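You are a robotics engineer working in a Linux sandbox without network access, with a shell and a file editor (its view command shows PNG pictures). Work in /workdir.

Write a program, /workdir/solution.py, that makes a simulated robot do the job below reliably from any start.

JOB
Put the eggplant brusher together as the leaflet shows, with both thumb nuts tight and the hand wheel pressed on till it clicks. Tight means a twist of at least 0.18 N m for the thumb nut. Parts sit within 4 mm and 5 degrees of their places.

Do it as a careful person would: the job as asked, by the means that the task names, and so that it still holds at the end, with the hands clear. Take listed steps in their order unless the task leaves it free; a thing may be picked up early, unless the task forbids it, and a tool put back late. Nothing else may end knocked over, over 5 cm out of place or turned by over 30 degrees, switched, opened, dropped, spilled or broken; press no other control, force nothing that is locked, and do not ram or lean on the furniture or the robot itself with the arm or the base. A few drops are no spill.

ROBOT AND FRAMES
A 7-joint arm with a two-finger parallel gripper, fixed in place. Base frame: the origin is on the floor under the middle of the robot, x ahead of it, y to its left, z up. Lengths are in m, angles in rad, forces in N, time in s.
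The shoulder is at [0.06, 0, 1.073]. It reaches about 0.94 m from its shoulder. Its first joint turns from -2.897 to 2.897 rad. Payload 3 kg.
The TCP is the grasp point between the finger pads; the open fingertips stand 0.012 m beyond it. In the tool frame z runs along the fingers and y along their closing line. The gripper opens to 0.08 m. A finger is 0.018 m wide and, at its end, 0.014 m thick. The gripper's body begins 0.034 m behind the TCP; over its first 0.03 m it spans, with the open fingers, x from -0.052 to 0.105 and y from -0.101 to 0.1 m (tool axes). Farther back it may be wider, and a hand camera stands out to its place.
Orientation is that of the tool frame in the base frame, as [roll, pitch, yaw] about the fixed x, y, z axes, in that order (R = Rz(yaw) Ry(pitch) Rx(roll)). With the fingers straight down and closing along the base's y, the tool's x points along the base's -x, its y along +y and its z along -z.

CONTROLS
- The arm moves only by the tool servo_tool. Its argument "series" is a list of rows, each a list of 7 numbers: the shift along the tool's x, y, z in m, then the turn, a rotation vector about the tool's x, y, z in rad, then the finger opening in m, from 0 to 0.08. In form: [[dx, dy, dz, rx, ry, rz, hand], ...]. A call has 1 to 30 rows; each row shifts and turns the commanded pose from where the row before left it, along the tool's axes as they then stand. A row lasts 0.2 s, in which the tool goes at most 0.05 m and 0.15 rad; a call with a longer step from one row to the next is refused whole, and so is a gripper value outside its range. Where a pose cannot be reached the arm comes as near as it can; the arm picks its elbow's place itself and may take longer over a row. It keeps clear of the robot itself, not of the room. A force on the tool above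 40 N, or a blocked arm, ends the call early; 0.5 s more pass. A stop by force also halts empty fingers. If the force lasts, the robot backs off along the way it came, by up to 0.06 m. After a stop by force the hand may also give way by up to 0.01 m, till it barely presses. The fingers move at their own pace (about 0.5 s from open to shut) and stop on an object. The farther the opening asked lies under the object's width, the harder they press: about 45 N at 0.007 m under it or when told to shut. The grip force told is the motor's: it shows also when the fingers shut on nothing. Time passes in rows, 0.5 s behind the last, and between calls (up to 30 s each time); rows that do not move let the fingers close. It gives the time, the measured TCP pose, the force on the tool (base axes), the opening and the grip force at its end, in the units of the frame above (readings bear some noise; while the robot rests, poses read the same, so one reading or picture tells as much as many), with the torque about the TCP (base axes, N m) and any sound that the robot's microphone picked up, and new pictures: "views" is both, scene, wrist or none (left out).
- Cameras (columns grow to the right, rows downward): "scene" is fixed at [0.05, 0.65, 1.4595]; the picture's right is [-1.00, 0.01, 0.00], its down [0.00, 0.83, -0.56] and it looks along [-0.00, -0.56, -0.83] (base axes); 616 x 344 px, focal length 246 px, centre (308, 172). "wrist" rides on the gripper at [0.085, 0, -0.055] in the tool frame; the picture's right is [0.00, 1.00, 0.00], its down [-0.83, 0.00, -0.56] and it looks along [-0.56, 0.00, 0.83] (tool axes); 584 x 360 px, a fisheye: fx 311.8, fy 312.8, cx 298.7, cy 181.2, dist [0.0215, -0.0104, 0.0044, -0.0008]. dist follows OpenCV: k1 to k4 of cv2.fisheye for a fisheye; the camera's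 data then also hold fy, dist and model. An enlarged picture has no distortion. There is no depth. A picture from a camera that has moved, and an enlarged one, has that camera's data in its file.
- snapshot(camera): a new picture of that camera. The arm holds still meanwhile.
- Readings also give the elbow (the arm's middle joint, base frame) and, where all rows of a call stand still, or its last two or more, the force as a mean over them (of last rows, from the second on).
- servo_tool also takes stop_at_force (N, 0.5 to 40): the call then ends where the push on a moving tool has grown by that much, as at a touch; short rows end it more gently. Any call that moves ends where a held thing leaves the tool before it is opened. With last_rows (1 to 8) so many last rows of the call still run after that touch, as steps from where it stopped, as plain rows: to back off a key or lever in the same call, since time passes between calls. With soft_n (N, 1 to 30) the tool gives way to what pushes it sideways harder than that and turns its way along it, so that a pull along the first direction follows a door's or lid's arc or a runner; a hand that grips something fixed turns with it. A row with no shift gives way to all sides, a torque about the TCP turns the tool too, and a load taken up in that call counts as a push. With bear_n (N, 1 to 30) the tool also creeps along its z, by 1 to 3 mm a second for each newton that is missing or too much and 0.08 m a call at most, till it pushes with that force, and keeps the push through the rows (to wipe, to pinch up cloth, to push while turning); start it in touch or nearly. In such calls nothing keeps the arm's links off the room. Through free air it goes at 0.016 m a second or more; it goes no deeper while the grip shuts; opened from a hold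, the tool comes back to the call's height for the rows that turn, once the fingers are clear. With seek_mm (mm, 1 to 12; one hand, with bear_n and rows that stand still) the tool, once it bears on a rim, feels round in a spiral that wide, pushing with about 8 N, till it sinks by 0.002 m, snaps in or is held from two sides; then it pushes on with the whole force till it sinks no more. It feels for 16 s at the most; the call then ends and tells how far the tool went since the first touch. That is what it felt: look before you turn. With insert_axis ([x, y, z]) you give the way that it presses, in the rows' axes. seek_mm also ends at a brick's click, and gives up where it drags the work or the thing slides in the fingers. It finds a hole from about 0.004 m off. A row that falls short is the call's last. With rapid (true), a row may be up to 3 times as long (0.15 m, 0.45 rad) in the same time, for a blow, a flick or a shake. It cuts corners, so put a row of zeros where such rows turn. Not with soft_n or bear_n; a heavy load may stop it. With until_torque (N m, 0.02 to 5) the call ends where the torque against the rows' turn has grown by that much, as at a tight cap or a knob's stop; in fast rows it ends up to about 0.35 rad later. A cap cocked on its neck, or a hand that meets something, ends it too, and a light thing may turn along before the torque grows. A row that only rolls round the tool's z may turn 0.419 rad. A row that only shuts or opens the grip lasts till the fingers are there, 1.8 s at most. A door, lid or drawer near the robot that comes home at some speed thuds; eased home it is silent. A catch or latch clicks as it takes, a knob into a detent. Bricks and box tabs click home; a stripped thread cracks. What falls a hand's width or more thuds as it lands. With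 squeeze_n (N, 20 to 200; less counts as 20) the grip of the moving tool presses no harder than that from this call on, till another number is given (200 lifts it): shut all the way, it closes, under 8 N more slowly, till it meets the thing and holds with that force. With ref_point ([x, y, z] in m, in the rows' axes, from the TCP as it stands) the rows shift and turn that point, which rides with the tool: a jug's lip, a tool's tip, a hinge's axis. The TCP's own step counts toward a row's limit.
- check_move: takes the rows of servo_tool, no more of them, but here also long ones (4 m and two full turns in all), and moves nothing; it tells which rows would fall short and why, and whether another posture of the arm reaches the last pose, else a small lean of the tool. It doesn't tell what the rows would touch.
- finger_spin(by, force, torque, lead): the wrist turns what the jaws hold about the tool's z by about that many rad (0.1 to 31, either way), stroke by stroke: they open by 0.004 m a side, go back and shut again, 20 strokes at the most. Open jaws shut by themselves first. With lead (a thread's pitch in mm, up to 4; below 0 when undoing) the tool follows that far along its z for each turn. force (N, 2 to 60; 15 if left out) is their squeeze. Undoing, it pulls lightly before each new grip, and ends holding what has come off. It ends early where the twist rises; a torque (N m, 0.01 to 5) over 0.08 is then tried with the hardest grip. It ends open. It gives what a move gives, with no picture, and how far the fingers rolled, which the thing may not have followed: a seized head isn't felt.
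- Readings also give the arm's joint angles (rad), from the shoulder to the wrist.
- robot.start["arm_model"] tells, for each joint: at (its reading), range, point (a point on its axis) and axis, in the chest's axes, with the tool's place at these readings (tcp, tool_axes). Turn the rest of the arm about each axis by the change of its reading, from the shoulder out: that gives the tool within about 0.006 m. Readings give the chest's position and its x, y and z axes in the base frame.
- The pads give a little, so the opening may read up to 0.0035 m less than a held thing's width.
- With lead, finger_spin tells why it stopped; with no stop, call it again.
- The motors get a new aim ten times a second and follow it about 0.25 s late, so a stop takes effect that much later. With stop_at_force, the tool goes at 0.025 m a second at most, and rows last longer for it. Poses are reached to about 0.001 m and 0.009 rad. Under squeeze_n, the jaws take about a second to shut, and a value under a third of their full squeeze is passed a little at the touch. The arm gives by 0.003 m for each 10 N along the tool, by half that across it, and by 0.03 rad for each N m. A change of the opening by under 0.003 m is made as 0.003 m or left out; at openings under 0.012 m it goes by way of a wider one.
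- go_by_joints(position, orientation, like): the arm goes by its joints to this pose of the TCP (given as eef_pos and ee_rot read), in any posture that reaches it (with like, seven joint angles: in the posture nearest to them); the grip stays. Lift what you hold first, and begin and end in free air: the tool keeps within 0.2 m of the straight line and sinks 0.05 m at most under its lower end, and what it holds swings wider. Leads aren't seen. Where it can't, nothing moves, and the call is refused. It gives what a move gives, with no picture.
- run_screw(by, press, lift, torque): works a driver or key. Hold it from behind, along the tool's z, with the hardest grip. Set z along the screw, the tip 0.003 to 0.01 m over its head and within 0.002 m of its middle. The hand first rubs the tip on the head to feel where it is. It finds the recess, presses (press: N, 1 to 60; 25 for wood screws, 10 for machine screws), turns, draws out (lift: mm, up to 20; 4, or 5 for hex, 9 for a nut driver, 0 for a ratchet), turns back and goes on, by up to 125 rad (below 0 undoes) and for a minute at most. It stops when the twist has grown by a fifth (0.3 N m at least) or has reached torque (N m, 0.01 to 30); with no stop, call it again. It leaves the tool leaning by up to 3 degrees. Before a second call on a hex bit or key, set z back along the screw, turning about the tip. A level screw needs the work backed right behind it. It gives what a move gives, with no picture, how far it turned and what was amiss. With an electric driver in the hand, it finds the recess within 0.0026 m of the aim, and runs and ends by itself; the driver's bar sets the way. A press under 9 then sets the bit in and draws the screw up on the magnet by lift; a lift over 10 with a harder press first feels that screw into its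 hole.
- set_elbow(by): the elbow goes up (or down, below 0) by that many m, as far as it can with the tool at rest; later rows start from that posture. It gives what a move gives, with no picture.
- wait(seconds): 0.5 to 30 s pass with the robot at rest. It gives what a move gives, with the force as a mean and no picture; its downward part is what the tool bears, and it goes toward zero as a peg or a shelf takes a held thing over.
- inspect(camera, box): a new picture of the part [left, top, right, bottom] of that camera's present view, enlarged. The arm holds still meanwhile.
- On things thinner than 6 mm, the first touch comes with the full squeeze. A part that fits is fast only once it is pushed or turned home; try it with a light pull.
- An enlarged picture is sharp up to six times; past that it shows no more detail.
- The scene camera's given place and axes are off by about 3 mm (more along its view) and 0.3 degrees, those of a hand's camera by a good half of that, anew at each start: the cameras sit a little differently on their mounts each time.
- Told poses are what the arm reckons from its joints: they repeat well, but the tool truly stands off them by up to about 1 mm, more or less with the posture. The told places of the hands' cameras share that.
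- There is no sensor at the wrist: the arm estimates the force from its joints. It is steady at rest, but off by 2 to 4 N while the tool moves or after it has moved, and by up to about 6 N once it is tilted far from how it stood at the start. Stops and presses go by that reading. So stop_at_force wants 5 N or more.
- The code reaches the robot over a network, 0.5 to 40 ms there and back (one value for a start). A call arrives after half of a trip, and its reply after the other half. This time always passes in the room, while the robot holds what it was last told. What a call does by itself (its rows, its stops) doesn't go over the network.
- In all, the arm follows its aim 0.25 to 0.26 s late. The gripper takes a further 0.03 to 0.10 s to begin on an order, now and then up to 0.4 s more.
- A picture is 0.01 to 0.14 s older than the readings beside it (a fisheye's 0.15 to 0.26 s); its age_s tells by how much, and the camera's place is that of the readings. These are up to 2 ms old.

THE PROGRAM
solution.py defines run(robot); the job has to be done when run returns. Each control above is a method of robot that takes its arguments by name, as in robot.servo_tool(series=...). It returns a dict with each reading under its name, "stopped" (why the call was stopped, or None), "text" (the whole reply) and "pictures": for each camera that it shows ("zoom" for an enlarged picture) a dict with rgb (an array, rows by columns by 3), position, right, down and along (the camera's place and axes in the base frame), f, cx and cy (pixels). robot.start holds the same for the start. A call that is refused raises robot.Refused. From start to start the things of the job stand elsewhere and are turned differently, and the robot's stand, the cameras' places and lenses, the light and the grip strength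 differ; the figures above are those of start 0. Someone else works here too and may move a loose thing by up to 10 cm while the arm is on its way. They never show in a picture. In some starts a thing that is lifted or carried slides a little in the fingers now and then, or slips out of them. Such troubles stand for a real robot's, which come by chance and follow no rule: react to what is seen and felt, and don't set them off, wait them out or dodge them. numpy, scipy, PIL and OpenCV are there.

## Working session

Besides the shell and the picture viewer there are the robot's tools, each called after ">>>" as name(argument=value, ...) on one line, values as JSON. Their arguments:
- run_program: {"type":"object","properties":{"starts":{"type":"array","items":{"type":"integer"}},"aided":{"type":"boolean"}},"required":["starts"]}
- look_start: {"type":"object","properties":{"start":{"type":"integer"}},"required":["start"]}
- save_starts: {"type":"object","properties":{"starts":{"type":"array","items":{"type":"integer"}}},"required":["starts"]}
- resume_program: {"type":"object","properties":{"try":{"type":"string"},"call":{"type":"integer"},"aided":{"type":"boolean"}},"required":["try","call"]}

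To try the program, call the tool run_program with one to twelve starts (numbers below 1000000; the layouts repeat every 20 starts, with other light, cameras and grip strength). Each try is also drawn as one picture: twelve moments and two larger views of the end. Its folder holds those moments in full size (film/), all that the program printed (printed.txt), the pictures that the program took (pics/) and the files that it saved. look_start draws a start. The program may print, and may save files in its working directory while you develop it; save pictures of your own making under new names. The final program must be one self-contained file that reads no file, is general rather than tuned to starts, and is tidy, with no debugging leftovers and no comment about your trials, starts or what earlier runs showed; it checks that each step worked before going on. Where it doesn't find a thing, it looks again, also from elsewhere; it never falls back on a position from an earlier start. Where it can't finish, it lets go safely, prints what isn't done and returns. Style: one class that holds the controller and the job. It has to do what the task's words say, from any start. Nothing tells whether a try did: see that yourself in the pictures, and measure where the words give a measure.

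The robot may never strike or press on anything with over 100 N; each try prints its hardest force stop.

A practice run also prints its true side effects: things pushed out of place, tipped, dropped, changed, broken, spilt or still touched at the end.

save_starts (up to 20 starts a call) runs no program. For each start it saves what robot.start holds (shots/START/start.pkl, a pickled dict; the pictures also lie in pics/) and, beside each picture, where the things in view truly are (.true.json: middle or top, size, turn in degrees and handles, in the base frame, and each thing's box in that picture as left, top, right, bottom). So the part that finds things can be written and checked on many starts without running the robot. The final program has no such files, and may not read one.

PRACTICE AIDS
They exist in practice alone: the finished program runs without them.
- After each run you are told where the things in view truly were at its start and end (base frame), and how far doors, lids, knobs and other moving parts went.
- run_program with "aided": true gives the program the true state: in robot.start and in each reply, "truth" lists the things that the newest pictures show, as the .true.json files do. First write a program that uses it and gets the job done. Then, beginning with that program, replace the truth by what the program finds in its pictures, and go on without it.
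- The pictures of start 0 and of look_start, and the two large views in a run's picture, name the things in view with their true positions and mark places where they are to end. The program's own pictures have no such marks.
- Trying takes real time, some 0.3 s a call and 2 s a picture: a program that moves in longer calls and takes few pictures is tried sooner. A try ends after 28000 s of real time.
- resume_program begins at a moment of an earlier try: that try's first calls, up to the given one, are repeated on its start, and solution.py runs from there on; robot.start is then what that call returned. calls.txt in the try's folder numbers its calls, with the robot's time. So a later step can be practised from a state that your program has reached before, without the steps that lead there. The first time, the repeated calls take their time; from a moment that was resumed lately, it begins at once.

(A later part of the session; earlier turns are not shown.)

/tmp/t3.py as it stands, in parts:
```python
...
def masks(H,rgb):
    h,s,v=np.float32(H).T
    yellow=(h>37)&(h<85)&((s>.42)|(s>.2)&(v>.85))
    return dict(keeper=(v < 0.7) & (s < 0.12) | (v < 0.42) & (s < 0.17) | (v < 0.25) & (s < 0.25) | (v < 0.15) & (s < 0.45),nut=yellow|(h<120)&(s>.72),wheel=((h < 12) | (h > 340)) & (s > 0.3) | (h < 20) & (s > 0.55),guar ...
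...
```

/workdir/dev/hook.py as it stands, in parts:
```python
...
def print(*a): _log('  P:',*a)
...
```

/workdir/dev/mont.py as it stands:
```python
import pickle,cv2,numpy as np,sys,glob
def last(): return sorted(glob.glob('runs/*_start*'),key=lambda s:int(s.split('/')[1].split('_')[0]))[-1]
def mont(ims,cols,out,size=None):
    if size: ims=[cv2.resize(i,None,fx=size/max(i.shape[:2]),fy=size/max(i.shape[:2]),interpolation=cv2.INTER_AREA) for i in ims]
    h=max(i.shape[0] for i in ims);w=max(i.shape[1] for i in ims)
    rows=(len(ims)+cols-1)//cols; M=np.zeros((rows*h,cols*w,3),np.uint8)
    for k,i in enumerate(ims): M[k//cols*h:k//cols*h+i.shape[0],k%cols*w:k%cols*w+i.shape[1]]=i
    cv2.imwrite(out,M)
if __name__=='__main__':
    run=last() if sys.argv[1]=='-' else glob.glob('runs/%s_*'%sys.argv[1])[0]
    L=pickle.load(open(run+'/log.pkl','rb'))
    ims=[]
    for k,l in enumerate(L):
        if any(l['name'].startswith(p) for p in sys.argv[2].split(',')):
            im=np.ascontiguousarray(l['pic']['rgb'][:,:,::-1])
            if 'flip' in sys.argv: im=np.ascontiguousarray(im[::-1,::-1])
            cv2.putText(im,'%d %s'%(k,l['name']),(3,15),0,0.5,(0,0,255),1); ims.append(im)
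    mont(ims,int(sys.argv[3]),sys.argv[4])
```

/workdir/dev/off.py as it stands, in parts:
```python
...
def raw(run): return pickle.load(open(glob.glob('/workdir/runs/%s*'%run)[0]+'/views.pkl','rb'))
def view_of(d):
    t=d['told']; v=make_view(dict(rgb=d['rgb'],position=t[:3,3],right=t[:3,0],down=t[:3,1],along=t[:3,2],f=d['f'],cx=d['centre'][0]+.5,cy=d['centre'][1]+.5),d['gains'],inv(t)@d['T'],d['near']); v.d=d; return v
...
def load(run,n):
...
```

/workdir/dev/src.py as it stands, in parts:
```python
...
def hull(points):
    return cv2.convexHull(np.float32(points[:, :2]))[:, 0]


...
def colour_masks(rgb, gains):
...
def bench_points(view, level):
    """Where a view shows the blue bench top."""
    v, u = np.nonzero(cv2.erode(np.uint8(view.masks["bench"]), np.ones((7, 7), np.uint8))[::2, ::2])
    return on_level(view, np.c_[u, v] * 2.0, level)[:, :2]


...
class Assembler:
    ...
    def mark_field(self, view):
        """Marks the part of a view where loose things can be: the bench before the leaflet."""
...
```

```bash
cd /workdir && sed -n 1,560p dev/d_job.py
```

```text
# ---------------------------------------------------------------- the controller and the job

USUAL_BENCH = 0.74  # only where the search begins; the height is then measured
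TRAVEL = 0.15  # the hand and its load cross the bench this high
ELBOW_BEND = 0.74  # the elbow is never asked to stretch straighter than this
ELBOW_SWING = 0.6  # nor to swing farther to the side
RESERVE = 0.004  # reach kept in hand, since a part never sits in the fingers quite as planned
TRIES = 10
MOST_MOVES = 20  # how often one part may be moved about on the bench
PITCH = 1.0  # mm, of the studs
TWIST = 0.3  # N m, safely above what counts as tight
LIFTS = np.arange(0, 0.08, 0.015)[:, None] * UP
FRAME_DRAG = 0.095  # the radius at which the bench's friction acts on the frame


class Setback(Exception):
    """A step went wrong in a way that a new look and another try may mend."""


class Assembler:
    def __init__(self, robot):
        self.robot = robot
        self.state = robot.start
        self.aim = self.tool
        self.opening = min(self.state["finger_gap"], 0.08)
        self.arm = robot.start["arm_model"]
        self.chest = np.array(robot.start["chest position"])
        self.shoulder = self.chest + self.arm["point"][1]
        self.lens = robot.start["pictures"]["wrist"]
        axes = np.array([self.lens["right"], self.lens["down"], self.lens["along"]]).T
        self.camera = inv(self.tool) @ pose(self.lens["position"], turn(turn_vector(axes)))
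        self.facing = np.degrees(np.arctan2(*(self.tool[:3, 3] - self.shoulder)[1::-1]))
        self.mount = np.eye(4)
        self.gains = None
        self.bench = USUAL_BENCH
        self.centre = None  # where the frame stood at first, in the midst of the kit
        self.station = None  # where the robot last left the frame
        self.outline = None
        self.things = [Bag(name=name, kind=PARTS[name], T=None, seat=None, home=None, dropped=False, trail=[],
                           missed=[], reserve=RESERVE) for name in KIT]
        self.frame, self.guard, self.board = self.things[:3]
        self.leaflet = Bag(name="leaflet", kind=LEAFLET, T=None)
        self.fixtures = []
        self.area = None
        self.tries = 0
        self.held = None
        self.hold = None
        self.clicked = False

    # ------------------------------------------------------------ moving the arm

    @property
    def tool(self):
        return pose(self.state["eef_pos"], Rotation.from_euler("xyz", self.state["ee_rot"]).as_matrix())

    def call(self, control, **arguments):
        self.state = getattr(self.robot, control)(**arguments)
        self.clicked |= any(sound in str(self.state.get("heard")) for sound in ("snap", "click"))
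        if self.held and self.state["finger_gap"] < self.hold.gap - min(0.004, 0.6 * self.hold.gap):
            self.aim = self.tool
            self.lose_hold()
        return self.state["stopped"]

    def lose_hold(self):
        thing, self.held = self.held, None
        thing.T, thing.dropped = None, True
        raise Setback(f"the {thing.name} slipped out of the fingers")

    def follow(self, targets, step=0.04, **options):
        """Moves the tool straight from pose to pose; tells why it stopped, if it did."""
        path = []
        for start, target in zip([self.aim, *targets], targets):
            way, swing = target[:3, 3] - start[:3, 3], turn_vector(start[:3, :3].T @ target[:3, :3])
            count = int(max(norm(way) / step, norm(swing) / 0.13)) + 1
            path += [blend(start, target, (i + 1) / count) for i in range(count)]
        for first in range(0, len(path), 30):
            rows = []
            for T in path[first:first + 30]:
                change = inv(self.aim) @ T
                row = np.round(np.r_[change[:3, 3], turn_vector(change[:3, :3])], 4)
                self.aim = self.aim @ pose(row[:3], turn(row[3:]))
                rows.append(row.tolist() + [self.opening])
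            stopped = self.call("servo_tool", series=rows, **options)
            if stopped:
                self.aim = self.tool
                return stopped
        return None

    def glide(self, target, **options):
        """Moves the tool straight to a pose; tells whether it got there without a stop."""
        start = self.aim
        stopped = self.follow([target], **options)
        if stopped and "row's line" in stopped:
            way = target[:3, 3] - start[:3, 3]
            self.aim = blend(start, target, (self.tool[:3, 3] - start[:3, 3]) @ way / max(way @ way, 1e-9))
        return not stopped

    def move(self, target, **options):
        if not self.glide(target, **options):
            raise Setback("the hand was stopped on its way")
        if norm(self.tool[:3, 3] - target[:3, 3]) > 0.012:
            self.aim = self.tool
            raise Setback("the hand fell short of its aim")

    def creep(self, target):
        """A move close to things, which ends at a touch."""
        self.move(target, step=0.005, stop_at_force=9)

    def settle(self):
        """Lets the arm come to rest in free air; if it stands off its aim, the next move makes up for that."""
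        self.call("wait", seconds=0.5)
        if norm(self.tool[:3, 3] - self.aim[:3, 3]) > 0.8 * MM:
            self.aim = pose(self.tool[:3, 3], self.aim[:3, :3])
        if norm(turn_vector(self.tool[:3, :3].T @ self.aim[:3, :3])) > 0.012:
            self.aim = pose(self.aim[:3, 3], self.tool[:3, :3])

    def set_opening(self, opening):
        self.opening = float(np.clip(opening, 0, 0.08))
        for _ in range(2):
            self.call("servo_tool", series=[[0, 0, 0, 0, 0, 0, self.opening]] * 2)
            if abs(self.state["finger_gap"] - self.opening) < 0.003 or not opening and self.state["finger_force"] > 15:
                break

    def raised(self, poses, laden=True):
        """The poses lifted till the hand is at the travelling height, and if laden also what it holds."""
        body = [(hand(0.08), np.eye(4))] + ([(self.held.kind.blocks, self.hold.T)] if self.held and laden else [])
        lowest = (poses[..., 2, :3] @ block_corners(gather(body)).reshape(-1, 3).T).min(-1) + poses[..., 2, 3]
        return shifted(poses, np.maximum(self.bench + TRAVEL - lowest, 0)[..., None] * UP)

    def climb(self, start):
        """The way from a pose up to the travelling height; at full stretch the arm draws in as it goes."""
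        above = self.raised(start)
        if self.reaches(above[None])[0]:
            return [above]
        inward = unit((self.shoulder - start[:3, 3]) * (1, 1, 0))
        rungs = np.array([[shifted(blend(start, above, share), back * inward) for back in np.arange(0, 0.1, 0.006)]
                          for share in (0.25, 0.5, 0.75, 1)])
        fine = self.reaches(rungs.reshape(-1, 4, 4)).reshape(4, -1)
        return list(rungs[range(4), fine.argmax(1)])

    def rise(self):
        """Up to the travelling height; an arm that falls short of it changes its posture."""
        if self.raised(self.aim)[2, 3] > self.aim[2, 3] + 0.003:
            for T in self.climb(self.aim):
                if not self.glide(T):
                    raise Setback("the hand was stopped on its way up")
            if self.tool[2, 3] < self.aim[2, 3] - 0.012:
                self.swing_to(self.aim)

    def swing_to(self, target):
        joints, _ = self.postures(target[None])
        try:
            stopped = self.call("go_by_joints", position=target[:3, 3].tolist(), like=joints[0].tolist(),
                                orientation=Rotation.from_matrix(target[:3, :3]).as_euler("xyz").tolist())
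            self.aim = self.tool
        except self.robot.Refused:
            stopped = not self.glide(target)
        if stopped:
            raise Setback("the arm was stopped on its way across")

    def travel(self, target):
        """Up, across by the joints, and down to a pose."""
        self.rise()
        *below, above = self.climb(target)
        self.swing_to(above)
        if above[2, 3] > target[2, 3] + 0.002:
            for T in below[::-1] + [target]:
                self.move(T)

    def carry(self, target):
        """Takes the held thing straight across till it hovers over a pose, no higher than the things below call for."""
        joints, goal = np.array(self.state["joint angles"]), self.postures(target[None])[0][0]
        way = target[:3, 3] - self.aim[:3, 3]
        shares = np.linspace(0, 1, 3 + int(max(norm(way) / 0.015, np.abs(goal - joints).max() / 0.12)))[:, None]
        path = self.kinematics(joints + shares * (goal - joints))[0]
        path[:, :3, 3] = self.aim[:3, 3] + shares * (way + 0.025 * UP)
        path[0], path[-1] = self.aim, shifted(target, 0.025 * UP)
        around = self.obstacles(path[:, :3, 3])
        lifts = np.zeros(len(path))
        for lift in np.arange(0, 0.2, 0.01):
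            poses = shifted(path, lift * UP)
            lifts[(clearance(poses, hand(self.hold.gap), around) < 0.012)
                  | (clearance(poses @ self.hold.T, self.held.kind.blocks, around) < 0.012)] = lift + 0.01
        lifts = np.minimum(np.maximum.accumulate(np.r_[lifts[1:], 0].clip(lifts)),
                           np.maximum.accumulate(np.r_[0, lifts[:-1]].clip(lifts)[::-1])[::-1])
        path = shifted(path, lifts[:, None] * UP)
        if not self.reaches(path).all() or self.follow(path):
            self.travel(path[-1])

    def kinematics(self, joints):
        """Tool poses for rows of joint angles, with the joints' axes and points."""
        T = np.tile(pose(self.chest), (len(joints), 1, 1))
        axes, points = [], []
        for i in range(7):
            axis, point = unit(np.array(self.arm["axis"][i])), np.array(self.arm["point"][i])
            axes.append(T[:, :3, :3] @ axis)
            points.append(T[:, :3, :3] @ point + T[:, :3, 3])
            step = np.tile(np.eye(4), (len(joints), 1, 1))
            step[:, :3, :3] = turn((joints[:, i, None] - self.arm["at"][i]) * axis)
            step[:, :3, 3] = point - step[:, :3, :3] @ point
            T = T @ step
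        return T @ pose(self.arm["tcp"], np.array(self.arm["tool_axes"]).T), np.stack(axes, 1), np.stack(points, 1)

    def postures(self, poses):
        """Joint angles with the elbow up for some poses, and which of the poses they reach."""
        low, high = (np.array(self.arm["range"]) + (0.1, -0.1)).T
        low[3] = ELBOW_BEND
        wrist = poses[:, :3, 3] - 0.2 * poses[:, :3, 2] - self.shoulder
        joints = np.tile([0.0, 0.3, 0.0, 1.8, 0.0, 1.0, 0.0], (len(poses), 1))
        joints[:, 0] = np.arctan2(wrist[:, 1], wrist[:, 0])
        middle = (low[6] + high[6]) / 2
        heading = np.arctan2(-poses[:, 0, 1], poses[:, 1, 1])
        joints[:, 6] = (joints[:, 0] - heading - middle + np.pi) % (2 * np.pi) - np.pi + middle
        for _ in range(30):
            T, axes, points = self.kinematics(joints)
            swing = turn_vector(poses[:, :3, :3] @ T[:, :3, :3].swapaxes(1, 2))
            error = np.c_[poses[:, :3, 3] - T[:, :3, 3], 0.3 * swing]
            J = np.concatenate([np.cross(axes, T[:, None, :3, 3] - points), 0.3 * axes], 2)
            pull = J @ error[..., None]
            stuck = (joints <= low) & (pull[..., 0] < 0) | (joints >= high) & (pull[..., 0] > 0)
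            damping = np.array([1, 1, 100, 1, 1, 1, 1]) * 1e-4 + stuck
            step = np.linalg.solve(J @ J.swapaxes(1, 2) + damping[:, None] * np.eye(7), pull)[..., 0]
            joints = np.clip(joints + step / np.maximum(np.abs(step).max(1, keepdims=True) / 0.4, 1), low, high)
        fine = (norm(error, axis=1) < MM) & (np.abs(joints[:, 2]) < ELBOW_SWING)
        deep = fine & (points[:, 5, 2] < self.bench + 0.17)
        if deep.any():
            wrists = np.array([pose(point) for point in points[deep, 5]])
            fine[deep] = clearance(wrists, WRIST, self.obstacles(points[deep, 5])) > 0
        return joints, fine

    def reaches(self, *paths):
        """For stacks of poses of equal length: where all of them can be reached."""
        return self.postures(np.concatenate(paths))[1].reshape(len(paths), -1).all(0)

    # ------------------------------------------------------------ what stands where

    def others(self, *but):
        """The things whose places are known, with the seated ones where the frame now has them."""
        for thing in self.things:
            if thing.seat:
                thing.T = None if self.frame.T is None else self.frame.T @ thing.home
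        return [t for t in self.things + self.fixtures + [self.leaflet]
                if t.T is not None and t is not self.held and not any(t is b for b in but)]

    def carried(self, thing):
        """A thing, with the parts that are seated on it."""
        return [thing] + [t for t in self.things if t.seat and thing is self.frame]

    def beside(self, thing):
        return self.others(*self.carried(thing))

    def obstacles(self, near, *but, dip=0):
        """The bench and the blocks within the hand's sweep of some points; dip: mm of room under the bench's edge."""
        bench = [(blocks([(-2000, 2000, -2000, 2000, -100, -dip)]), pose(self.bench * UP))]
        if dip:
            middle, (length, width), yaw = cv2.minAreaRect(self.outline * 1000)
            top = blocks([(-length / 2 - 6, length / 2 + 6, -width / 2 - 6, width / 2 + 6, -100, 0)])
            bench.append((top, drawn(*middle, self.bench / MM, angles(z=yaw))))
        around = gather(bench + [(t.kind.blocks, t.T) for t in self.others(*but)])
        close = norm(around.centres[:, None] - np.atleast_2d(near), axis=2).min(1) - norm(around.halves, axis=1) < 0.25
        return Bag(centres=around.centres[close], halves=around.halves[close], axes=around.axes[close])

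    def picture(self, point, half):
        """An enlarged picture from where the hand is, reaching about half a width round a point."""
        self.settle()
        x, y, z = apply(inv(self.tool @ self.camera), point)
        off_axis = np.arctan2(np.hypot(x, y), z) * unit(np.array([x, y]))
        pixel = self.lens["f"] * off_axis + (self.lens["cx"], self.lens["cy"])
        size = np.array(self.lens["rgb"].shape[1::-1])
        side = np.clip(self.lens["f"] * np.arctan2(half, norm([x, y, z])), 25, size[1] / 2)
        pixel = np.clip(pixel, side, size - side)
        reply = self.robot.inspect(camera="wrist", box=[int(v) for v in np.r_[pixel - side, pixel + side]])
        picture = reply["pictures"]["zoom"]
        if self.gains is None:
            self.gains = white_balance(picture["rgb"])
        if self.gains is None:
            return None
        near = gather([(blocks(fingers(self.state["finger_gap"])), self.tool)])
        view = make_view(picture, self.gains, self.mount, near)
        self.mark_field(view)
        return view

    def mark_field(self, view):
        """Marks the part of a view where loose things can be: the bench before the leaflet."""
        pixels = np.stack(np.meshgrid(np.arange(0, view.shape[1], 4), np.arange(0, view.shape[0], 4)), -1)
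< truncated lines 287-291 >
... outlines(view, LEAFLET, self.leaflet.T))[::4, ::4]
        view.field = cv2.resize(np.uint8(field), view.shape[::-1]) > 0

    def on_bench(self, points, margin):
        return inset(self.outline, points) > margin

    def ground(self, thing):
        """The height of the bench under a thing, or of the board if the thing's middle is over that."""
        if self.board.T is not None:
            slab = apply(self.board.T, self.board.kind.corners)
            if inset(hull(slab), apply(thing.T, thing.kind.middle)) > 0:
                return self.bench + self.board.kind.height
        return self.bench

    def viewpoints(self, points, distance, elevation, count, but=(), start=0):
        """Tool poses that see some points well and from different sides; start turns the first one (degrees)."""
        centre = points.mean(0)
        outward = np.degrees(np.arctan2(*(centre - self.shoulder)[1::-1]))
        options = np.array(list(product(range(-180, 180, 15), (0, 9, -9, 18, -18))), float)
        poses = []
        for heading, steeper in options:
            R = angles(z=outward + heading) @ angles(y=min(elevation + steeper, 88) + 90) @ angles(z=90)
            poses.append(pose(centre - distance * R[:, 2], R @ angles(x=-5)) @ inv(self.camera))
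        poses = np.array(poses)
        around = self.obstacles(centre + 0.1 * UP, *but)
        fine = self.reaches(poses, self.raised(poses)) & (clearance(poses, hand(0.08), around) > 0.025)
        if not fine.any():
            return []
        options, poses = options[fine], poses[fine]
        hidden = [behind_blocks(around, points, (T @ self.camera)[:3, 3]).mean() for T in poses]
        cost = 150 * np.array(hidden) + np.abs(options[:, 1])
        apart = np.abs((options[:, 0] - start - 75 * self.tries + 180) % 360 - 180)
        chosen = [np.argmin(cost + 0.2 * apart)]
        while len(chosen) < count:
            apart = np.abs((options[:, :1] - options[chosen, 0] + 180) % 360 - 180).min(1)
            chosen.append(np.argmin(cost + np.maximum(100 - apart, 0) + 0.1 * np.abs(options[:, 0])))
        return poses[sorted(set(chosen), key=lambda i: options[i, 0])]

    def look(self, points, half, distance, elevation, count=1, **choice):
        points = np.atleast_2d(points)
        views = []
        for T in self.viewpoints(points, distance, elevation, count, **choice):
            self.travel(T)
            views.append(self.picture(points.mean(0), half))
        return [v for v in views if v]

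    def look_at(self, thing, least=0.0):
        """Two close views of a thing from different sides; other ones at each try."""
        self.set_opening(0.08)
        return self.look(apply(thing.T, thing.kind.corners), max(thing.kind.size / 2 + 0.06, least), 0.3,
                         61 - 10 * (self.tries % 2), 2, but=self.carried(thing), start=50)

    def remeasure(self, thing, views, spread):
        others = self.beside(thing)
        maps = [shrink(v, thing.kind, others, apply(thing.T, thing.kind.corners)[:, 2].min()) for v in views]
        return measure(views, maps, thing.kind, thing.T, others, spread)

    def search(self, thing, views, heights, guess=None, least=FOUND):
        """Looks for a thing in the views, at some heights over the bench; it is then known, or not."""
        flat = thing.name in ("frame", "board", "packet")
        find = detect(views, thing.kind, self.beside(thing), self.bench + (0 if flat else heights[0]),
                      LEVEL if flat else LOOSE, (0,) if flat else heights - heights[0], guess, least, thing.dropped,
                      thing.missed if least < SURE else (), self.station if thing is self.frame else None)
        thing.T = find.T if find and self.on_bench(apply(find.T, thing.kind.middle), -0.01) else None
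        return thing.T is not None

    def update(self, views, *but):
        """Checks the loose things that the views show; tells whether one is not where it was."""
        gone = []
        for thing in self.things:
            if thing.T is None or thing.seat or any(thing is b for b in but):
                continue
            centre = apply(thing.T, thing.kind.middle)
            beyond = thing.kind.size / 4
            if not any(in_picture(v, project(v, centre), -beyond * pixels_per_m(v, centre)) for v in views):
                continue
            fit = self.remeasure(thing, views, STANDING if thing.name in ("frame", "board") else KNOWN)
            if fit.denied:
                gone.append(thing)
            elif fit.seen > 0.4 and fit.score > FOUND:
                thing.T = fit.T
        for thing in gone:
            thing.T = None
        return bool(gone)

    def find_frame(self):
        """Wide looks round the robot, till the frame shows with the bench round it."""
        ring = np.array([angles(z=a)[:, 0] * 0.135 for a in range(0, 360, 10)])
        for swing in (0, 40, -40, 80, -80, 120, -120):
            outward = angles(z=self.facing + swing + 13 * self.tries)[:, 0]
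            self.gains = None
            views = self.look((self.shoulder + 0.62 * outward) * (1, 1, 0) + self.bench * UP, 0.42, 0.62, 68)
            self.chart(views)
            find = detect(views, self.frame.kind, [], self.bench, (20, 20, 20, 0.1, 0.1, 10))
            self.outline = self.gains = None
            if find and find.score > SURE and has_colour(views, "bench", apply(find.T, ring)).mean() > 0.15:
                self.frame.T = find.T
                return views
        raise Setback("the frame is not in sight")

    def calibrate(self):
        """Measures the frame, the bench's height and the camera's mount together, from views all round and a touch."""
        kind = self.frame.kind
        views = self.look(apply(self.frame.T, kind.corners), 0.16, 0.36, 61, 4, but=[self.frame])
        find = detect(views, kind, [], self.frame.T[2, 3], (10, 10, 10, 0.1, 0.1, 10), np.arange(-0.06, 0.061, 0.006))
        if not find:
            self.frame.T = None
            raise Setback("the frame is not where it was")
        T = find.T
        for touched in (False, True):
            self.mount = np.eye(4)
            for view in views:
                view.T = view.told
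            T, quality = fit_edges(views, kind, T, T, (5, 5, 0.01 if touched else 5, 0.01, 0.01, 2), [],
                                   (6, 4, 3, 2, 1.5, 1, 0.7, 0.5, 0.5), self.mount)
            self.frame.T, self.bench = T, T[2, 3]
            if quality < 0.5:
                raise Setback("the views of the frame disagree")
            if not touched:
                T = shifted(T, self.touch_wall() * UP)

    def touch_wall(self):
        """Feels for the top of a wall of the frame; how far above the seen place it is."""
        spots = np.array([self.frame.T @ drawn(x, y, 87, angles(z=z) @ DOWN)
                          for x, y, z in product((87, -87), (-52, 44), (0, 180))])
        spots = spots[self.reaches(spots, self.raised(spots))]
        if not len(spots):
            raise Setback("the frame is out of reach")
        spot = min(spots, key=lambda T: norm(T[:3, 3] - self.shoulder))
        self.set_opening(0)
        self.travel(shifted(spot, 0.04 * UP))
        self.creep(shifted(spot, 0.007 * UP))
        touched = not self.glide(shifted(spot, -0.01 * UP), step=0.001, stop_at_force=6)
        above = self.tool[2, 3] - spot[2, 3]
        self.rise()
        self.set_opening(0.08)
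        if not touched:
            raise Setback("the frame's wall was not felt")
        return above

    def survey(self, wanted=()):
        """Overviews of the bench; finds whatever is not known, with more views while something wanted is missing."""
        self.set_opening(0.08)
        out = unit((self.centre - self.shoulder) * (1, 1, 0))
        rounds = [[(-0.08, -0.2, 0), (-0.08, 0, 0), (-0.08, 0.22, 0)],
                  [(-0.05, -0.12, 90), (-0.05, 0.14, -90)],
                  [(-0.22, -0.3, 0), (-0.22, 0.35, 0), (0.05, -0.38, 0), (0.05, 0.42, 0)]]
        views = []
        for stops in rounds:
            for ahead, left, side in stops:
                views += self.look(self.centre + ahead * out + left * np.cross(UP, out), 0.25, 0.5, 74, start=side)
            self.chart(views)
            self.update(views)
            for least, thing in product((SURE, FOUND), self.things):
                if thing.T is None and not thing.seat:
                    if self.search(thing, views, np.arange(0, 0.1 if thing.dropped else 0.021, 0.004), least=least):
                        self.take_note(thing, views)
            if all(t.T is not None for t in [self.frame, *wanted]):
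                return
        for thing in self.things:
            thing.missed.clear()
        raise Setback("not found: " + ", ".join(t.name for t in [self.frame, *wanted] if t.T is None))

    def chart(self, views):
        """Adds what the views show of the bench top to its outline."""
        points = [bench_points(v, self.bench) for v in views] + [self.outline] * (self.outline is not None)
        if sum(map(len, points)) > 2:
            self.outline = hull(np.vstack(points))
        for view in views:
            self.mark_field(view)

    def take_note(self, thing, views):
        """What a newly found thing tells about its surroundings."""
        brushes = [t for t in self.things if t.name.endswith("brush") and t.T is not None]
        if thing is self.board:
            holder = self.centre if self.guard.T is None else self.guard.T[:3, 3]
            if apply(inv(thing.T), holder)[1] < 0:
                thing.T = thing.T @ pose(R=angles(z=180))
            back = thing.T[:3, 1] * np.sign(thing.T[:3, 1] @ (thing.T[:3, 3] - self.shoulder))
            edge = find_leaflet(views, self.centre, back)
            if edge is not None:
                self.leaflet.T = edge @ pose(R=angles(x=-30))
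            for view in views:
                self.mark_field(view)
        elif len(brushes) == 2 and not self.fixtures:
            centre = np.mean([t.T[:3, 3] for t in brushes], 0) * (1, 1, 0) + self.bench * UP
            yaw = np.degrees(np.arctan2(brushes[1].T[1, 0], brushes[1].T[0, 0]))
            self.fixtures.append(Bag(name="roller rest", kind=ROLLER_REST, T=pose(centre, angles(z=yaw))))

    def locate(self, thing):
        """Measures a thing and its neighbours from two sides."""
        kind = thing.kind
        middle, low = apply(thing.T, kind.middle), apply(thing.T, kind.corners)[:, 2].min() - self.bench
        views = self.look_at(thing)
        moved = self.update(views, thing)
        if not self.search(thing, views, np.arange(max(low - 0.02, 0), max(low, 0) + 0.02, 0.002), thing.T):
            thing.missed.append(middle)
            raise Setback(f"the {thing.name} is not where it was")
        level = levelled(kind, thing.T)
        if attitude_gap(kind, level, thing.T) < 3:
            sunk = max(self.ground(thing) - apply(level, kind.corners)[:, 2].min(), 0)
            thing.T = shifted(level, sunk * UP)
            thing.T = self.remeasure(thing, views, (2, 2, 0.1 if sunk else 1, 0.1, 0.1, 2)).T
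        if moved:
            T = thing.T
            self.survey([thing])
            if norm(thing.T[:3, 3] - T[:3, 3]) > 0.005:
                raise Setback(f"the {thing.name} has been moved")
            thing.T = T

    # ------------------------------------------------------------ choosing grips

    def room(self, poses, openings, around, ways=(np.zeros(3),)):
        """The hand's clearance at poses, backed off from them along its fingers, and shifted by other ways."""
        result = np.zeros(len(poses))
        for opening in np.unique(openings):
            some = poses[openings == opening]
            path = [shifted(some, -back * some[:, :3, 2]) for back in (0.012, 0.025)] + [shifted(some, w) for w in ways]
            gaps = clearance(np.concatenate(path), hand(opening), around)
            result[openings == opening] = gaps.reshape(len(path), -1).min(0)
        return result

    def screened(self, thing, tools):
        """At which poses of the tool other things stand between the hand camera and a part."""
        around = self.obstacles(thing.T[:3, 3], thing)
        points = apply(thing.T, thing.kind.middle) + 0.012 * np.array([[1, 0, 1], [-1, 0, 1], [0, 1, 1], [0, -1, 1]])
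        return np.array([behind_blocks(around, points, eye).any() for eye in (tools @ self.camera)[:, :3, 3]])

    def pick_costs(self, thing, picks, widths, dip=0):
        """What it costs to take a thing with the tool at each pose, and how far to open beyond its width."""
        around = self.obstacles(thing.T[:3, 3], thing, dip=dip)
        here = gather([(around, np.eye(4)), (thing.kind.blocks, thing.T)])
        margins = np.array([0.012, 0.008, 0.005])
        costs = np.array([crowding(self.room(picks, widths + m, here), 0.0007) for m in margins])
        cost = costs.min(0)
        fine = np.flatnonzero(np.isfinite(cost))
        if len(fine):
            cost[fine] += 15 * self.screened(thing, picks[fine])
            free = self.room(picks[fine], widths[fine] + margins[-1], around, LIFTS[1:]) > 0
            cost[fine[~(free & self.reaches(picks[fine], self.raised(picks[fine])))]] = np.inf
        return cost, margins[costs.argmin(0)]

    def snags(self, thing, poses):
        """Whether a thing that went through some poses would run into something that it doesn't touch at the first."""
        gaps = clearance(poses, thing.kind.blocks, self.obstacles(poses[:, :3, 3], thing))
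        return gaps.min() < min(gaps[0], 0) - 0.002

    def put_costs(self, thing, puts, widths, entry):
        """What it costs to set a thing down with the tool at each pose, and how far to open beyond its width."""
        there = self.obstacles(puts[:, :3, 3], thing)
        margins = np.array([0.008, 0.0036])
        least, reserve = (-0.0018, 0) if thing is self.held else (-0.0008, thing.reserve)
        costs = np.array([crowding(self.room(puts, widths + m, there, (0 * entry, entry)), least) for m in margins])
        costs = costs / 2 + [[0], [3]]
        cost = costs.min(0)
        fine = np.flatnonzero(np.isfinite(cost))
        if len(fine):
            far = shifted(puts[fine], reserve * unit((puts[fine, :3, 3] - self.shoulder) * (1, 1, 0)))
            cost[fine[~self.reaches(far, shifted(far, entry), self.raised(far, laden=False))]] = np.inf
        return cost, margins[costs.argmin(0)]

    def plan(self, thing, goals, extra, entry, slant=MOST_LEAN, tip=0, closing=0 * UP):
        """The best grip and goal for a thing, which enters its goal from goal + entry; a held thing keeps its grip.

        tip: the thing is let go this many degrees off its goal, swung round the closing line, and settles by itself.
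        closing: the way that the tool's y has to point.
        """
        kind = thing.kind
        if thing is self.held:
            grips, widths, cost = inv(self.hold.T)[None], np.array([self.hold.width]), np.zeros(1)
```

```bash
cd /workdir && sed -n 280,296p dev/d_job.py; ls runs/062*; ls runs | wc -l; cat dev/x_setup.py; sed -n 1,200p dev/hook.py | head -120
```

```text
        view = make_view(picture, self.gains, self.mount, near)
        self.mark_field(view)
        return view

    def mark_field(self, view):
        """Marks the part of a view where loose things can be: the bench before the leaflet."""
        pixels = np.stack(np.meshgrid(np.arange(0, view.shape[1], 4), np.arange(0, view.shape[0], 4)), -1)
        points = on_level(view, pixels, self.bench + 0.01)
        field = np.ones(pixels.shape[:2], bool) if self.outline is None else self.on_bench(points, -0.01)
        if self.leaflet.T is not None:
            field &= (points - self.leaflet.T[:3, 3]) @ np.cross(UP, self.leaflet.T[:3, 0]) < 0.03
            field &= ~paint(view.shape, outlines(view, LEAFLET, self.leaflet.T))[::4, ::4]
        view.field = cv2.resize(np.uint8(field), view.shape[::-1]) > 0

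    def on_bench(self, points, margin):
        return inset(self.outline, points) > margin

calls.txt
d001_survey.jpg
d002_survey.jpg
d003_survey.jpg
film
film.png
log.txt
pics
printed.txt
solution.py
state_32.pkl
views.pkl
170

class _Done(BaseException): pass
def _stop(s): raise _Done()
_oldfp=_stop
_run=run
def run(robot):
    try: _run(robot)
    except _Done: pass

# ======== development hook ========
import time as _time, pickle as _pickle, traceback as _tb, os as _os
_LOG=open('log.txt','w'); _N=[0]; _T0=_time.process_time(); _VIEWS=[]; _TRUTH={}
_NAME={'frame':'brusher frame','guard':'splash guard','wheel':'hand wheel','pan':'dirt pan','keeper':'bearing keeper','nut':'thumb nut','board':'fittings board','packet':'seed packet'}
def _log(*a): _LOG.write(" ".join(map(str,a))+"\n"); _LOG.flush()
def _fmt(T): return '[%s | %s]'%(' '.join('%.1f'%v for v in T[:3,3]*1000),' '.join('%.1f'%v for v in np.degrees(turn_vector(T[:3,:3]))))
def _draw(view,items,tag):
    im=np.ascontiguousarray(view.rgb[:,:,::-1]).copy()
    for kind,T,col in items:
        for u in project(view,apply(T,kind.points[visible_edges(view,kind,T,[])])): cv2.circle(im,(int(u[0]*16),int(u[1]*16)),14,col,-1,cv2.LINE_AA,4)
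    _N[0]+=1; cv2.putText(im,'%d %s'%(_N[0],tag),(3,15),0,0.55,(0,0,255),2); cv2.imwrite('d%03d_%s.jpg'%(_N[0],tag.replace(' ','_')),im)
def _err(t):
    c=apply(t.T,t.kind.middle); tr=[x for x in _TRUTH.get(_NAME.get(t.name,t.name),[])]
    if not tr: return ''
    x=min(tr,key=lambda x:norm(c-x['centre'])); return 'err %s'%np.round((c-x['centre'])*1000,1)
class _Robot:
    def __init__(s,r): s.r=r; s.start=r.start; s.Refused=r.Refused; s.n=0
    def __getattr__(s,name):
        def f(**k):
            s.n+=1
            try: rep=getattr(s.r,name)(**k)
            except s.r.Refused as e: _log('   #%d %s REFUSED %s'%(s.n,name,e)); raise
            if rep.get('truth'):
                d={}
                for t in rep['truth']:
                    if 'size' in t: d.setdefault(t['name'],[]).append(t)
                _TRUTH.update(d)
            if rep.get('stopped') and 'as much as was asked' not in rep['stopped']: _log('   #%d %s STOP %s'%(s.n,name,rep['stopped']))
            extra=[l for l in rep.get('text','').split('\n') if l.split(':')[0] not in('clock','eef_pos','ee_rot','force','ft_torque','finger_gap','finger_force','joint angles','elbow','chest position','chest axes',"joints allow a turn about the tool's z of",'stops so far','mean force','') and not l.startswith('stopped')]
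            if name=='finger_spin': extra+=['j %s z %.4f gap %.1f'%(np.round(rep['joint angles'],2),rep['eef_pos'][2],rep['finger_gap']*1000)]+[l for l in rep['text'].split('\n') if l.startswith('joints allow')]
            if extra and name not in('inspect','snapshot'): _log('   #%d %s: %s'%(s.n,name,' / '.join(extra)[:400]))
            return rep
        return f
_LAST=[]
def print(*a): _log('  P:',*a)
_oldso=Assembler.set_opening
def _so(s,o):
    n=s.robot.n; _oldso(s,o)
    if s.robot.n>n+1: _log('   #%d SLOW GRIP to %.1f: gap %.1f force %.0f'%(s.robot.n,o*1000,s.state['finger_gap']*1000,s.state['finger_force']))
Assembler.set_opening=_so
def _wrap(name,after=None,before=None,quiet=False):
    old=getattr(Assembler,name)
    def new(self,*a,**k):
        t=_time.process_time(); n=self.robot.n; b=before(self,*a) if before else None
        if not quiet and name not in('plan_seat','plan_ledge','plan_pry','plan_aside','plan_drag','plan_pull'): _LAST[:]=[]
        try: r=old(self,*a,**k)
        except Setback as e:
            _log('%s #%d-%d SETBACK %s'%(name,n,self.robot.n,e))
            if after and name in('locate','survey','confirm','still_there'): after(self,None,b,*a)
            raise
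        x=after(self,r,b,*a) if after else ''
        if x is not None: _log(('  ' if quiet else '')+'%s #%d-%d %.1fs'%(name,n,self.robot.n,_time.process_time()-t),x)
        return r
    setattr(Assembler,name,new)
def _drawall(s,t,tag):
    for v in _LAST: _draw(v,[(x.kind,x.T,(255,0,255) if x is t or t is None else (255,255,0)) for x in s.others() if x.name not in('leaflet','roller rest') and (t is None or x is t or not x.seat)],tag)
def _after_locate(s,r,b,t):
    _drawall(s,t,'loc '+t.name)
    return '%s tilt %.1f z %.1f %s d%d'%(t.name,np.degrees(np.arccos(min(t.T[2,2],1))),(t.T[2,3]-s.bench)*1000,_err(t),_N[0]) if t.T is not None else ''
def _after_survey(s,r,b,*a):
    _drawall(s,None,'survey')
    return ' '.join('%s:%s'%(t.name[:3],'?' if t.T is None else '%.0f'%norm(np.array(_err(t)[5:-1].split() or [0],float))) for t in s.things if not t.seat)+' d%d'%_N[0]
def _after_plan(s,p,b,t,*a):
    if t is s.held and p: return None
    return t.name+(' none' if not p else ' cost %.0f lean %.0f/%.0f at %s margin %.1f/%.1f'%(p.cost,lean(t.T@p.grip),lean(p.goal@p.grip),np.round(p.grip[:3,3]*1000),p.margin*1000,p.release*1000))
_FITS=[]
_oldfit=fit_edges
def fit_edges(*a,**k):
    r=_oldfit(*a,**k); _FITS.append(r); del _FITS[:-12]; return r
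def _after_hold(s,r,b,*a):
    P=s.tool; T=P@b; now=P@s.hold.seen; d=inv(P)@now@inv(T)@P
    _draw(_LAST[-1],[(s.held.kind,T,(0,255,0)),(s.held.kind,now,(255,0,255))],'hold '+s.held.name)
    return '%s gap %.1f %s q%.2f d%d'%('REF' if a else 'SLID' if norm(d[:3,3])>.0012 or norm(turn_vector(d[:3,:3]))>.03 else 'firm',s.state['finger_gap']*1000,_fmt(d),r,_N[0])
_FIT=[None]
def _after_rem(s,fit,b,t,views,spread):
    _FIT[0]=fit
    if fit.denied: return 'DENIED %s f%.2f q%.2f seen %.2f'%(t.name,fit.filled,fit.quality,fit.seen)
def _fs(): f=_FIT[0]; return 'q%.2f f%.2f seen %.2f d%d'%(f.quality,f.filled,f.seen,_N[0])
def _after_frame(s,r,b,*a):
    _draw(_LAST[-1],[(s.frame.kind,s.frame.T,(255,0,255))],'frame'); return _fmt(inv(b)@s.frame.T)+_fs()
def _after_there(s,r,b,t):
    _draw(_LAST[-1],[(t.kind,_FIT[0].T,(255,0,255))],'there'); return _fmt(inv(t.T)@_FIT[0].T)+_fs()
def _after_confirm(s,r,b,t,seat,home):
    if s.frame.T is None: return ''
    _drawall(s,t,'confirm '+t.name); x='%s %s %s'%(seat.name,_fmt(inv(s.frame.T@home)@_FIT[0].T),_fs())
    if not t.seat: _log('   '+x)
    return x
for _n,_f in dict(find_frame=None,calibrate=lambda s,r,b:'bench %.4f mount %s %s'%(s.bench,_fmt(s.mount),_err(s.frame)),survey=_after_survey,locate=_after_locate,plan_seat=_after_plan,plan_aside=_after_plan,plan_pry=lambda s,q,b,*a:q and 'cost %.0f rise %.0f roll %.0f at %s lean %.0f span %.0f'%(q.cost,q.rise,q.roll,np.round(q.pinch[:3,3]*1000),lean(q.T@q.grip),q.width*1000),plan_ledge=lambda s,r,b,*a:r and 'way %s lean %.0f'%(np.round(r.way*1000),lean(r.touch)),plan_drag=lambda s,r,b,*a:r and 'way %s lean %.0f cost %.0f'%(np.round(r.way*1000),lean(r.touch),r.cost),plan_pull=lambda s,r,b,*a:r and r.first and 'leeway %.1f at %s move %s'%(r.leeway*1000,np.round(r.first.grip[:3,3]*1000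),_fmt(inv(s.frame.T)@r.first.move@s.frame.T)),shift_frame=lambda s,r,b,*a:_fmt(s.frame.T),fetch=lambda *a:None,lay_aside=lambda *a:None,pry=None,slot_in=lambda s,r,b,*a:'short %.1f'%(s.shortfall(*a)*1000),draw_back=None,insert=lambda s,r,b,*a:'short %.1f force %s'%(s.shortfall(*a)*1000,s.state['force']),set_down=None,drag=None,tighten=None,press_on=lambda s,r,b,*a:'short %.1f force %s heard %s'%(s.shortfall(*a)*1000,s.state['force'],s.state.get('heard')),confirm=_after_confirm,recover=None).items():
    if hasattr(Assembler,_n): _wrap(_n,_f)
_wrap('check_hold',_after_hold,lambda s,*a:s.hold.seen,True); _wrap('sight_frame',_after_frame,lambda s,*a:s.frame.T,True); _wrap('still_there',_after_there,None,True); _wrap('remeasure',_after_rem,None,True)
_oldpic=Assembler.picture
def _pic(s,*a):
    v=_oldpic(s,*a)
    if v:
        _LAST.append(v)
        if KEEP: _VIEWS.append(dict(n=s.robot.n,T=v.T,told=v.told,f=v.f,centre=v.centre,rgb=v.rgb,near=v.near,tool=s.tool,gains=s.gains,held=s.held and (s.held.name,s.hold.T),things=[(t.name,t.T) for t in s.others()],load=[t.name for t in s.things if t.seat],outline=s.outline,bench=s.bench,truth=dict(_TRUTH)))
    return v
Assembler.picture=_pic
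_oldfp=Assembler.fit_part
def _fp(s):
    seat=s.open_seats[0]
    if KEEP and not s.held:
        d={k:getattr(s,k) for k in('mount','bench','outline','station','centre','area','gains','camera','arm','chest','shoulder','lens','aim','opening')}
        d['things']=[(t.T,t.seat and t.seat.name,t.home,t.dropped) for t in s.things]; d['leaflet']=s.leaflet.T; d['fixtures']=[f.T for f in s.fixtures]; d['n']=s.robot.n
        _pickle.dump(d,open('state_%d.pkl'%s.robot.n,'wb'))
    _log('--- %s try %d at #%d'%(seat.name,s.tries,s.robot.n))
    return _oldfp(s)
Assembler.fit_part=_fp
def _resume(robot,path):
    d=_pickle.load(open(path,'rb')); robot.start=dict(robot.start); robot.start.setdefault('arm_model',d['arm']); robot.start['pictures']={'wrist':d['lens']}; robot.start.setdefault('chest position',d['chest'])
    a=Assembler(robot); robot.n=d.pop('n')
    for t,(T,seat,home,dropped) in zip(a.things,d.pop('things')):
        t.T,t.home,t.dropped=T,home,dropped; t.seat=next((x for x in SEATS if x.name==seat),None)
        if t.seat: a.frame.kind=joined(a.frame.kind,t.kind,home)
    a.leaflet.T=d.pop('leaflet'); a.fixtures=[Bag(name='roller rest',kind=ROLLER_REST,T=T) for T in d.pop('fixtures')]
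    a.area=hull(np.vstack([apply(t.T,t.kind.corners) for t in a.things[:-2] if t.T is not None])); d.setdefault('station',a.frame.T); d.setdefault('centre',d['station'][:3,3]); vars(a).update(d); a.set_up=lambda:None; return a
RESUME=None
def run(robot):
    a=_resume(_Robot(robot),RESUME) if RESUME else Assembler(_Robot(robot))
```

```bash
cd /workdir && export OMP_NUM_THREADS=1 && cat runs/062*/log.txt | head -20 && cat > dev/sv.py <<'E'
exec(open('/workdir/dev/off.py').read())
def first_state(run):
    d=glob.glob('/workdir/runs/%s*'%run)[0]
    ns=sorted(int(os.path.basename(f)[6:-4]) for f in glob.glob(d+'/state_*.pkl'))
    return ns[0] if ns else None
def survey_views(run):
    n=first_state(run)
    r=[d for d in raw(run) if 'rgb' in d and d['n']<=n]
    return n,r
if __name__=='__main__':
    n,r=survey_views('062')
    for d in r: print(d['n'],d['rgb'].shape,[x for x,_ in d['things']],None if d['outline'] is None else len(d['outline']))
E
python3 dev/sv.py; grep -n "def set_up" -A25 dev/d_job.py
```

```text
find_frame #0-3 0.5s 
calibrate #3-22 3.8s bench 0.7401 mount [-2.2 1.5 4.7 | -0.0 -0.2 -0.0] err [-0.9 -0.4  0.1]
survey #22-32 20.1s fra:1 gua:2 boa:8 whe:9 dri:2 sho:2 pan:2 kee:1 kee:211 nut:2 nut:2 pac:1 pac:1 d3
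--- dirt pan try 0 at #32
calls 32 cpu 24
3 (584, 584, 3) [] None
6 (584, 584, 3) ['frame'] None
9 (584, 584, 3) ['frame'] None
12 (584, 584, 3) ['frame'] None
15 (584, 584, 3) ['frame'] None
26 (584, 584, 3) ['frame'] 24
29 (584, 584, 3) ['frame'] 24
32 (584, 584, 3) ['frame'] 24
1140:    def set_up(self):
1141-        if self.station is None:
1142-            wide = self.find_frame()
1143-            self.calibrate()
1144-            self.station, self.centre = self.frame.T, self.frame.T[:3, 3]
1145-            self.chart(wide)
1146-        kit = [t for t in self.things if t.name != "packet"]
1147-        self.survey(kit)
1148-        self.area = hull(np.vstack([apply(t.T, t.kind.corners) for t in kit]))
1149-
1150-    def take(self, seat):
1151-        """Grips a part for a seat; one that can't be taken so as to go in is first moved into the open."""
1152-        loose = [t for t in self.things if t.kind is seat.kind and not t.seat]
1153-        if self.frame.T is None or any(t.T is None for t in loose):
1154-            self.survey(loose)
1155-        for _ in range(10):
1156-            thing = min(loose, key=lambda t: self.urgency(t, seat)) if len(loose) > 1 else loose[0]
1157-            self.locate(thing)
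1158-            _, action, plan = self.next_move(thing, seat)
1159-            if not plan or action != self.fetch and len(thing.trail) > MOST_MOVES:
1160-                break
1161-            action(thing, plan)
1162-            if self.held:
1163-                return
1164-        raise Setback(f"the {thing.name} can't be brought to lie so that it can be taken")
1165-
```

```bash
cd /workdir && export OMP_NUM_THREADS=1 && cat > dev/sv2.py <<'E'
exec(open('/workdir/dev/off.py').read())
r=[d for d in raw('062') if 'rgb' in d]
a=load('062',32)
print(np.round(a.outline*1000).astype(int).tolist())
ims=[]
for d in [r[0]]+r[5:]:
    v=view_of(d); v.T=v.told@a.mount; v.masks=colour_masks(v.rgb,a.gains)
    a.mark_field(v)
    im=np.ascontiguousarray(v.rgb[:,:,::-1]).copy()
    m=im.copy(); m[v.masks['bench']]=(255,0,0); m[v.masks['dark']]=(0,0,255); m[~v.field]//=2
    ims+=[im,m]
    p=bench_points(v,a.bench); print(np.round(hull(p)*1000).astype(int).tolist())
ims=[cv2.resize(i,(400,400)) for i in ims]
cv2.imwrite('v/a.png',np.vstack([np.hstack(ims[0::2]),np.hstack(ims[1::2])]))
E
python3 dev/sv2.py
```

```text
[[983, 456], [976, 470], [967, 489], [950, 525], [920, 588], [917, 595], [916, 597], [658, 1001], [636, 1024], [224, 1440], [132, 1533], [114, 1549], [56, 1602], [52, 1603], [47, 1605], [-112, 1014], [-113, 1009], [-116, 956], [-121, 867], [-124, 831], [-124, 827], [-124, 823], [530, 154], [631, 53], [634, 51], [653, 46], [677, 42], [680, 42], [700, 59], [702, 61]]
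[[1067, 931], [69, 1562], [65, 1564], [-88, 1274], [-88, 1267], [-89, 1254], [-111, 899], [-115, 845], [-116, 825], [-116, 821], [334, 205], [338, 204], [343, 202], [356, 197], [367, 192], [393, 182], [395, 181], [399, 179], [525, 178], [528, 182], [645, 319], [655, 330], [793, 492]]
[[983, 456], [976, 470], [967, 489], [950, 525], [920, 588], [917, 595], [916, 597], [676, 607], [666, 601], [450, 441], [440, 434], [412, 311], [430, 272], [431, 270], [631, 53], [634, 51], [653, 46], [677, 42], [680, 42], [700, 59], [702, 61]]
[[963, 486], [959, 491], [956, 495], [935, 518], [910, 545], [909, 547], [505, 810], [497, 799], [307, 547], [292, 528], [256, 480], [250, 472], [243, 463], [242, 462], [243, 461], [244, 460], [252, 452], [255, 448], [530, 154], [569, 131], [571, 132], [572, 133], [576, 135], [704, 211], [726, 223], [756, 242], [762, 245], [839, 314], [846, 320], [883, 358], [896, 371]]
[[730, 556], [575, 897], [573, 898], [561, 905], [551, 911], [351, 996], [285, 918], [231, 835], [155, 676], [155, 674], [152, 667], [149, 658], [145, 648], [126, 590], [124, 586], [123, 582], [127, 578], [142, 562], [329, 371], [331, 369], [371, 346], [378, 342], [380, 341], [534, 333], [537, 336], [545, 346], [588, 395], [726, 551]]
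```

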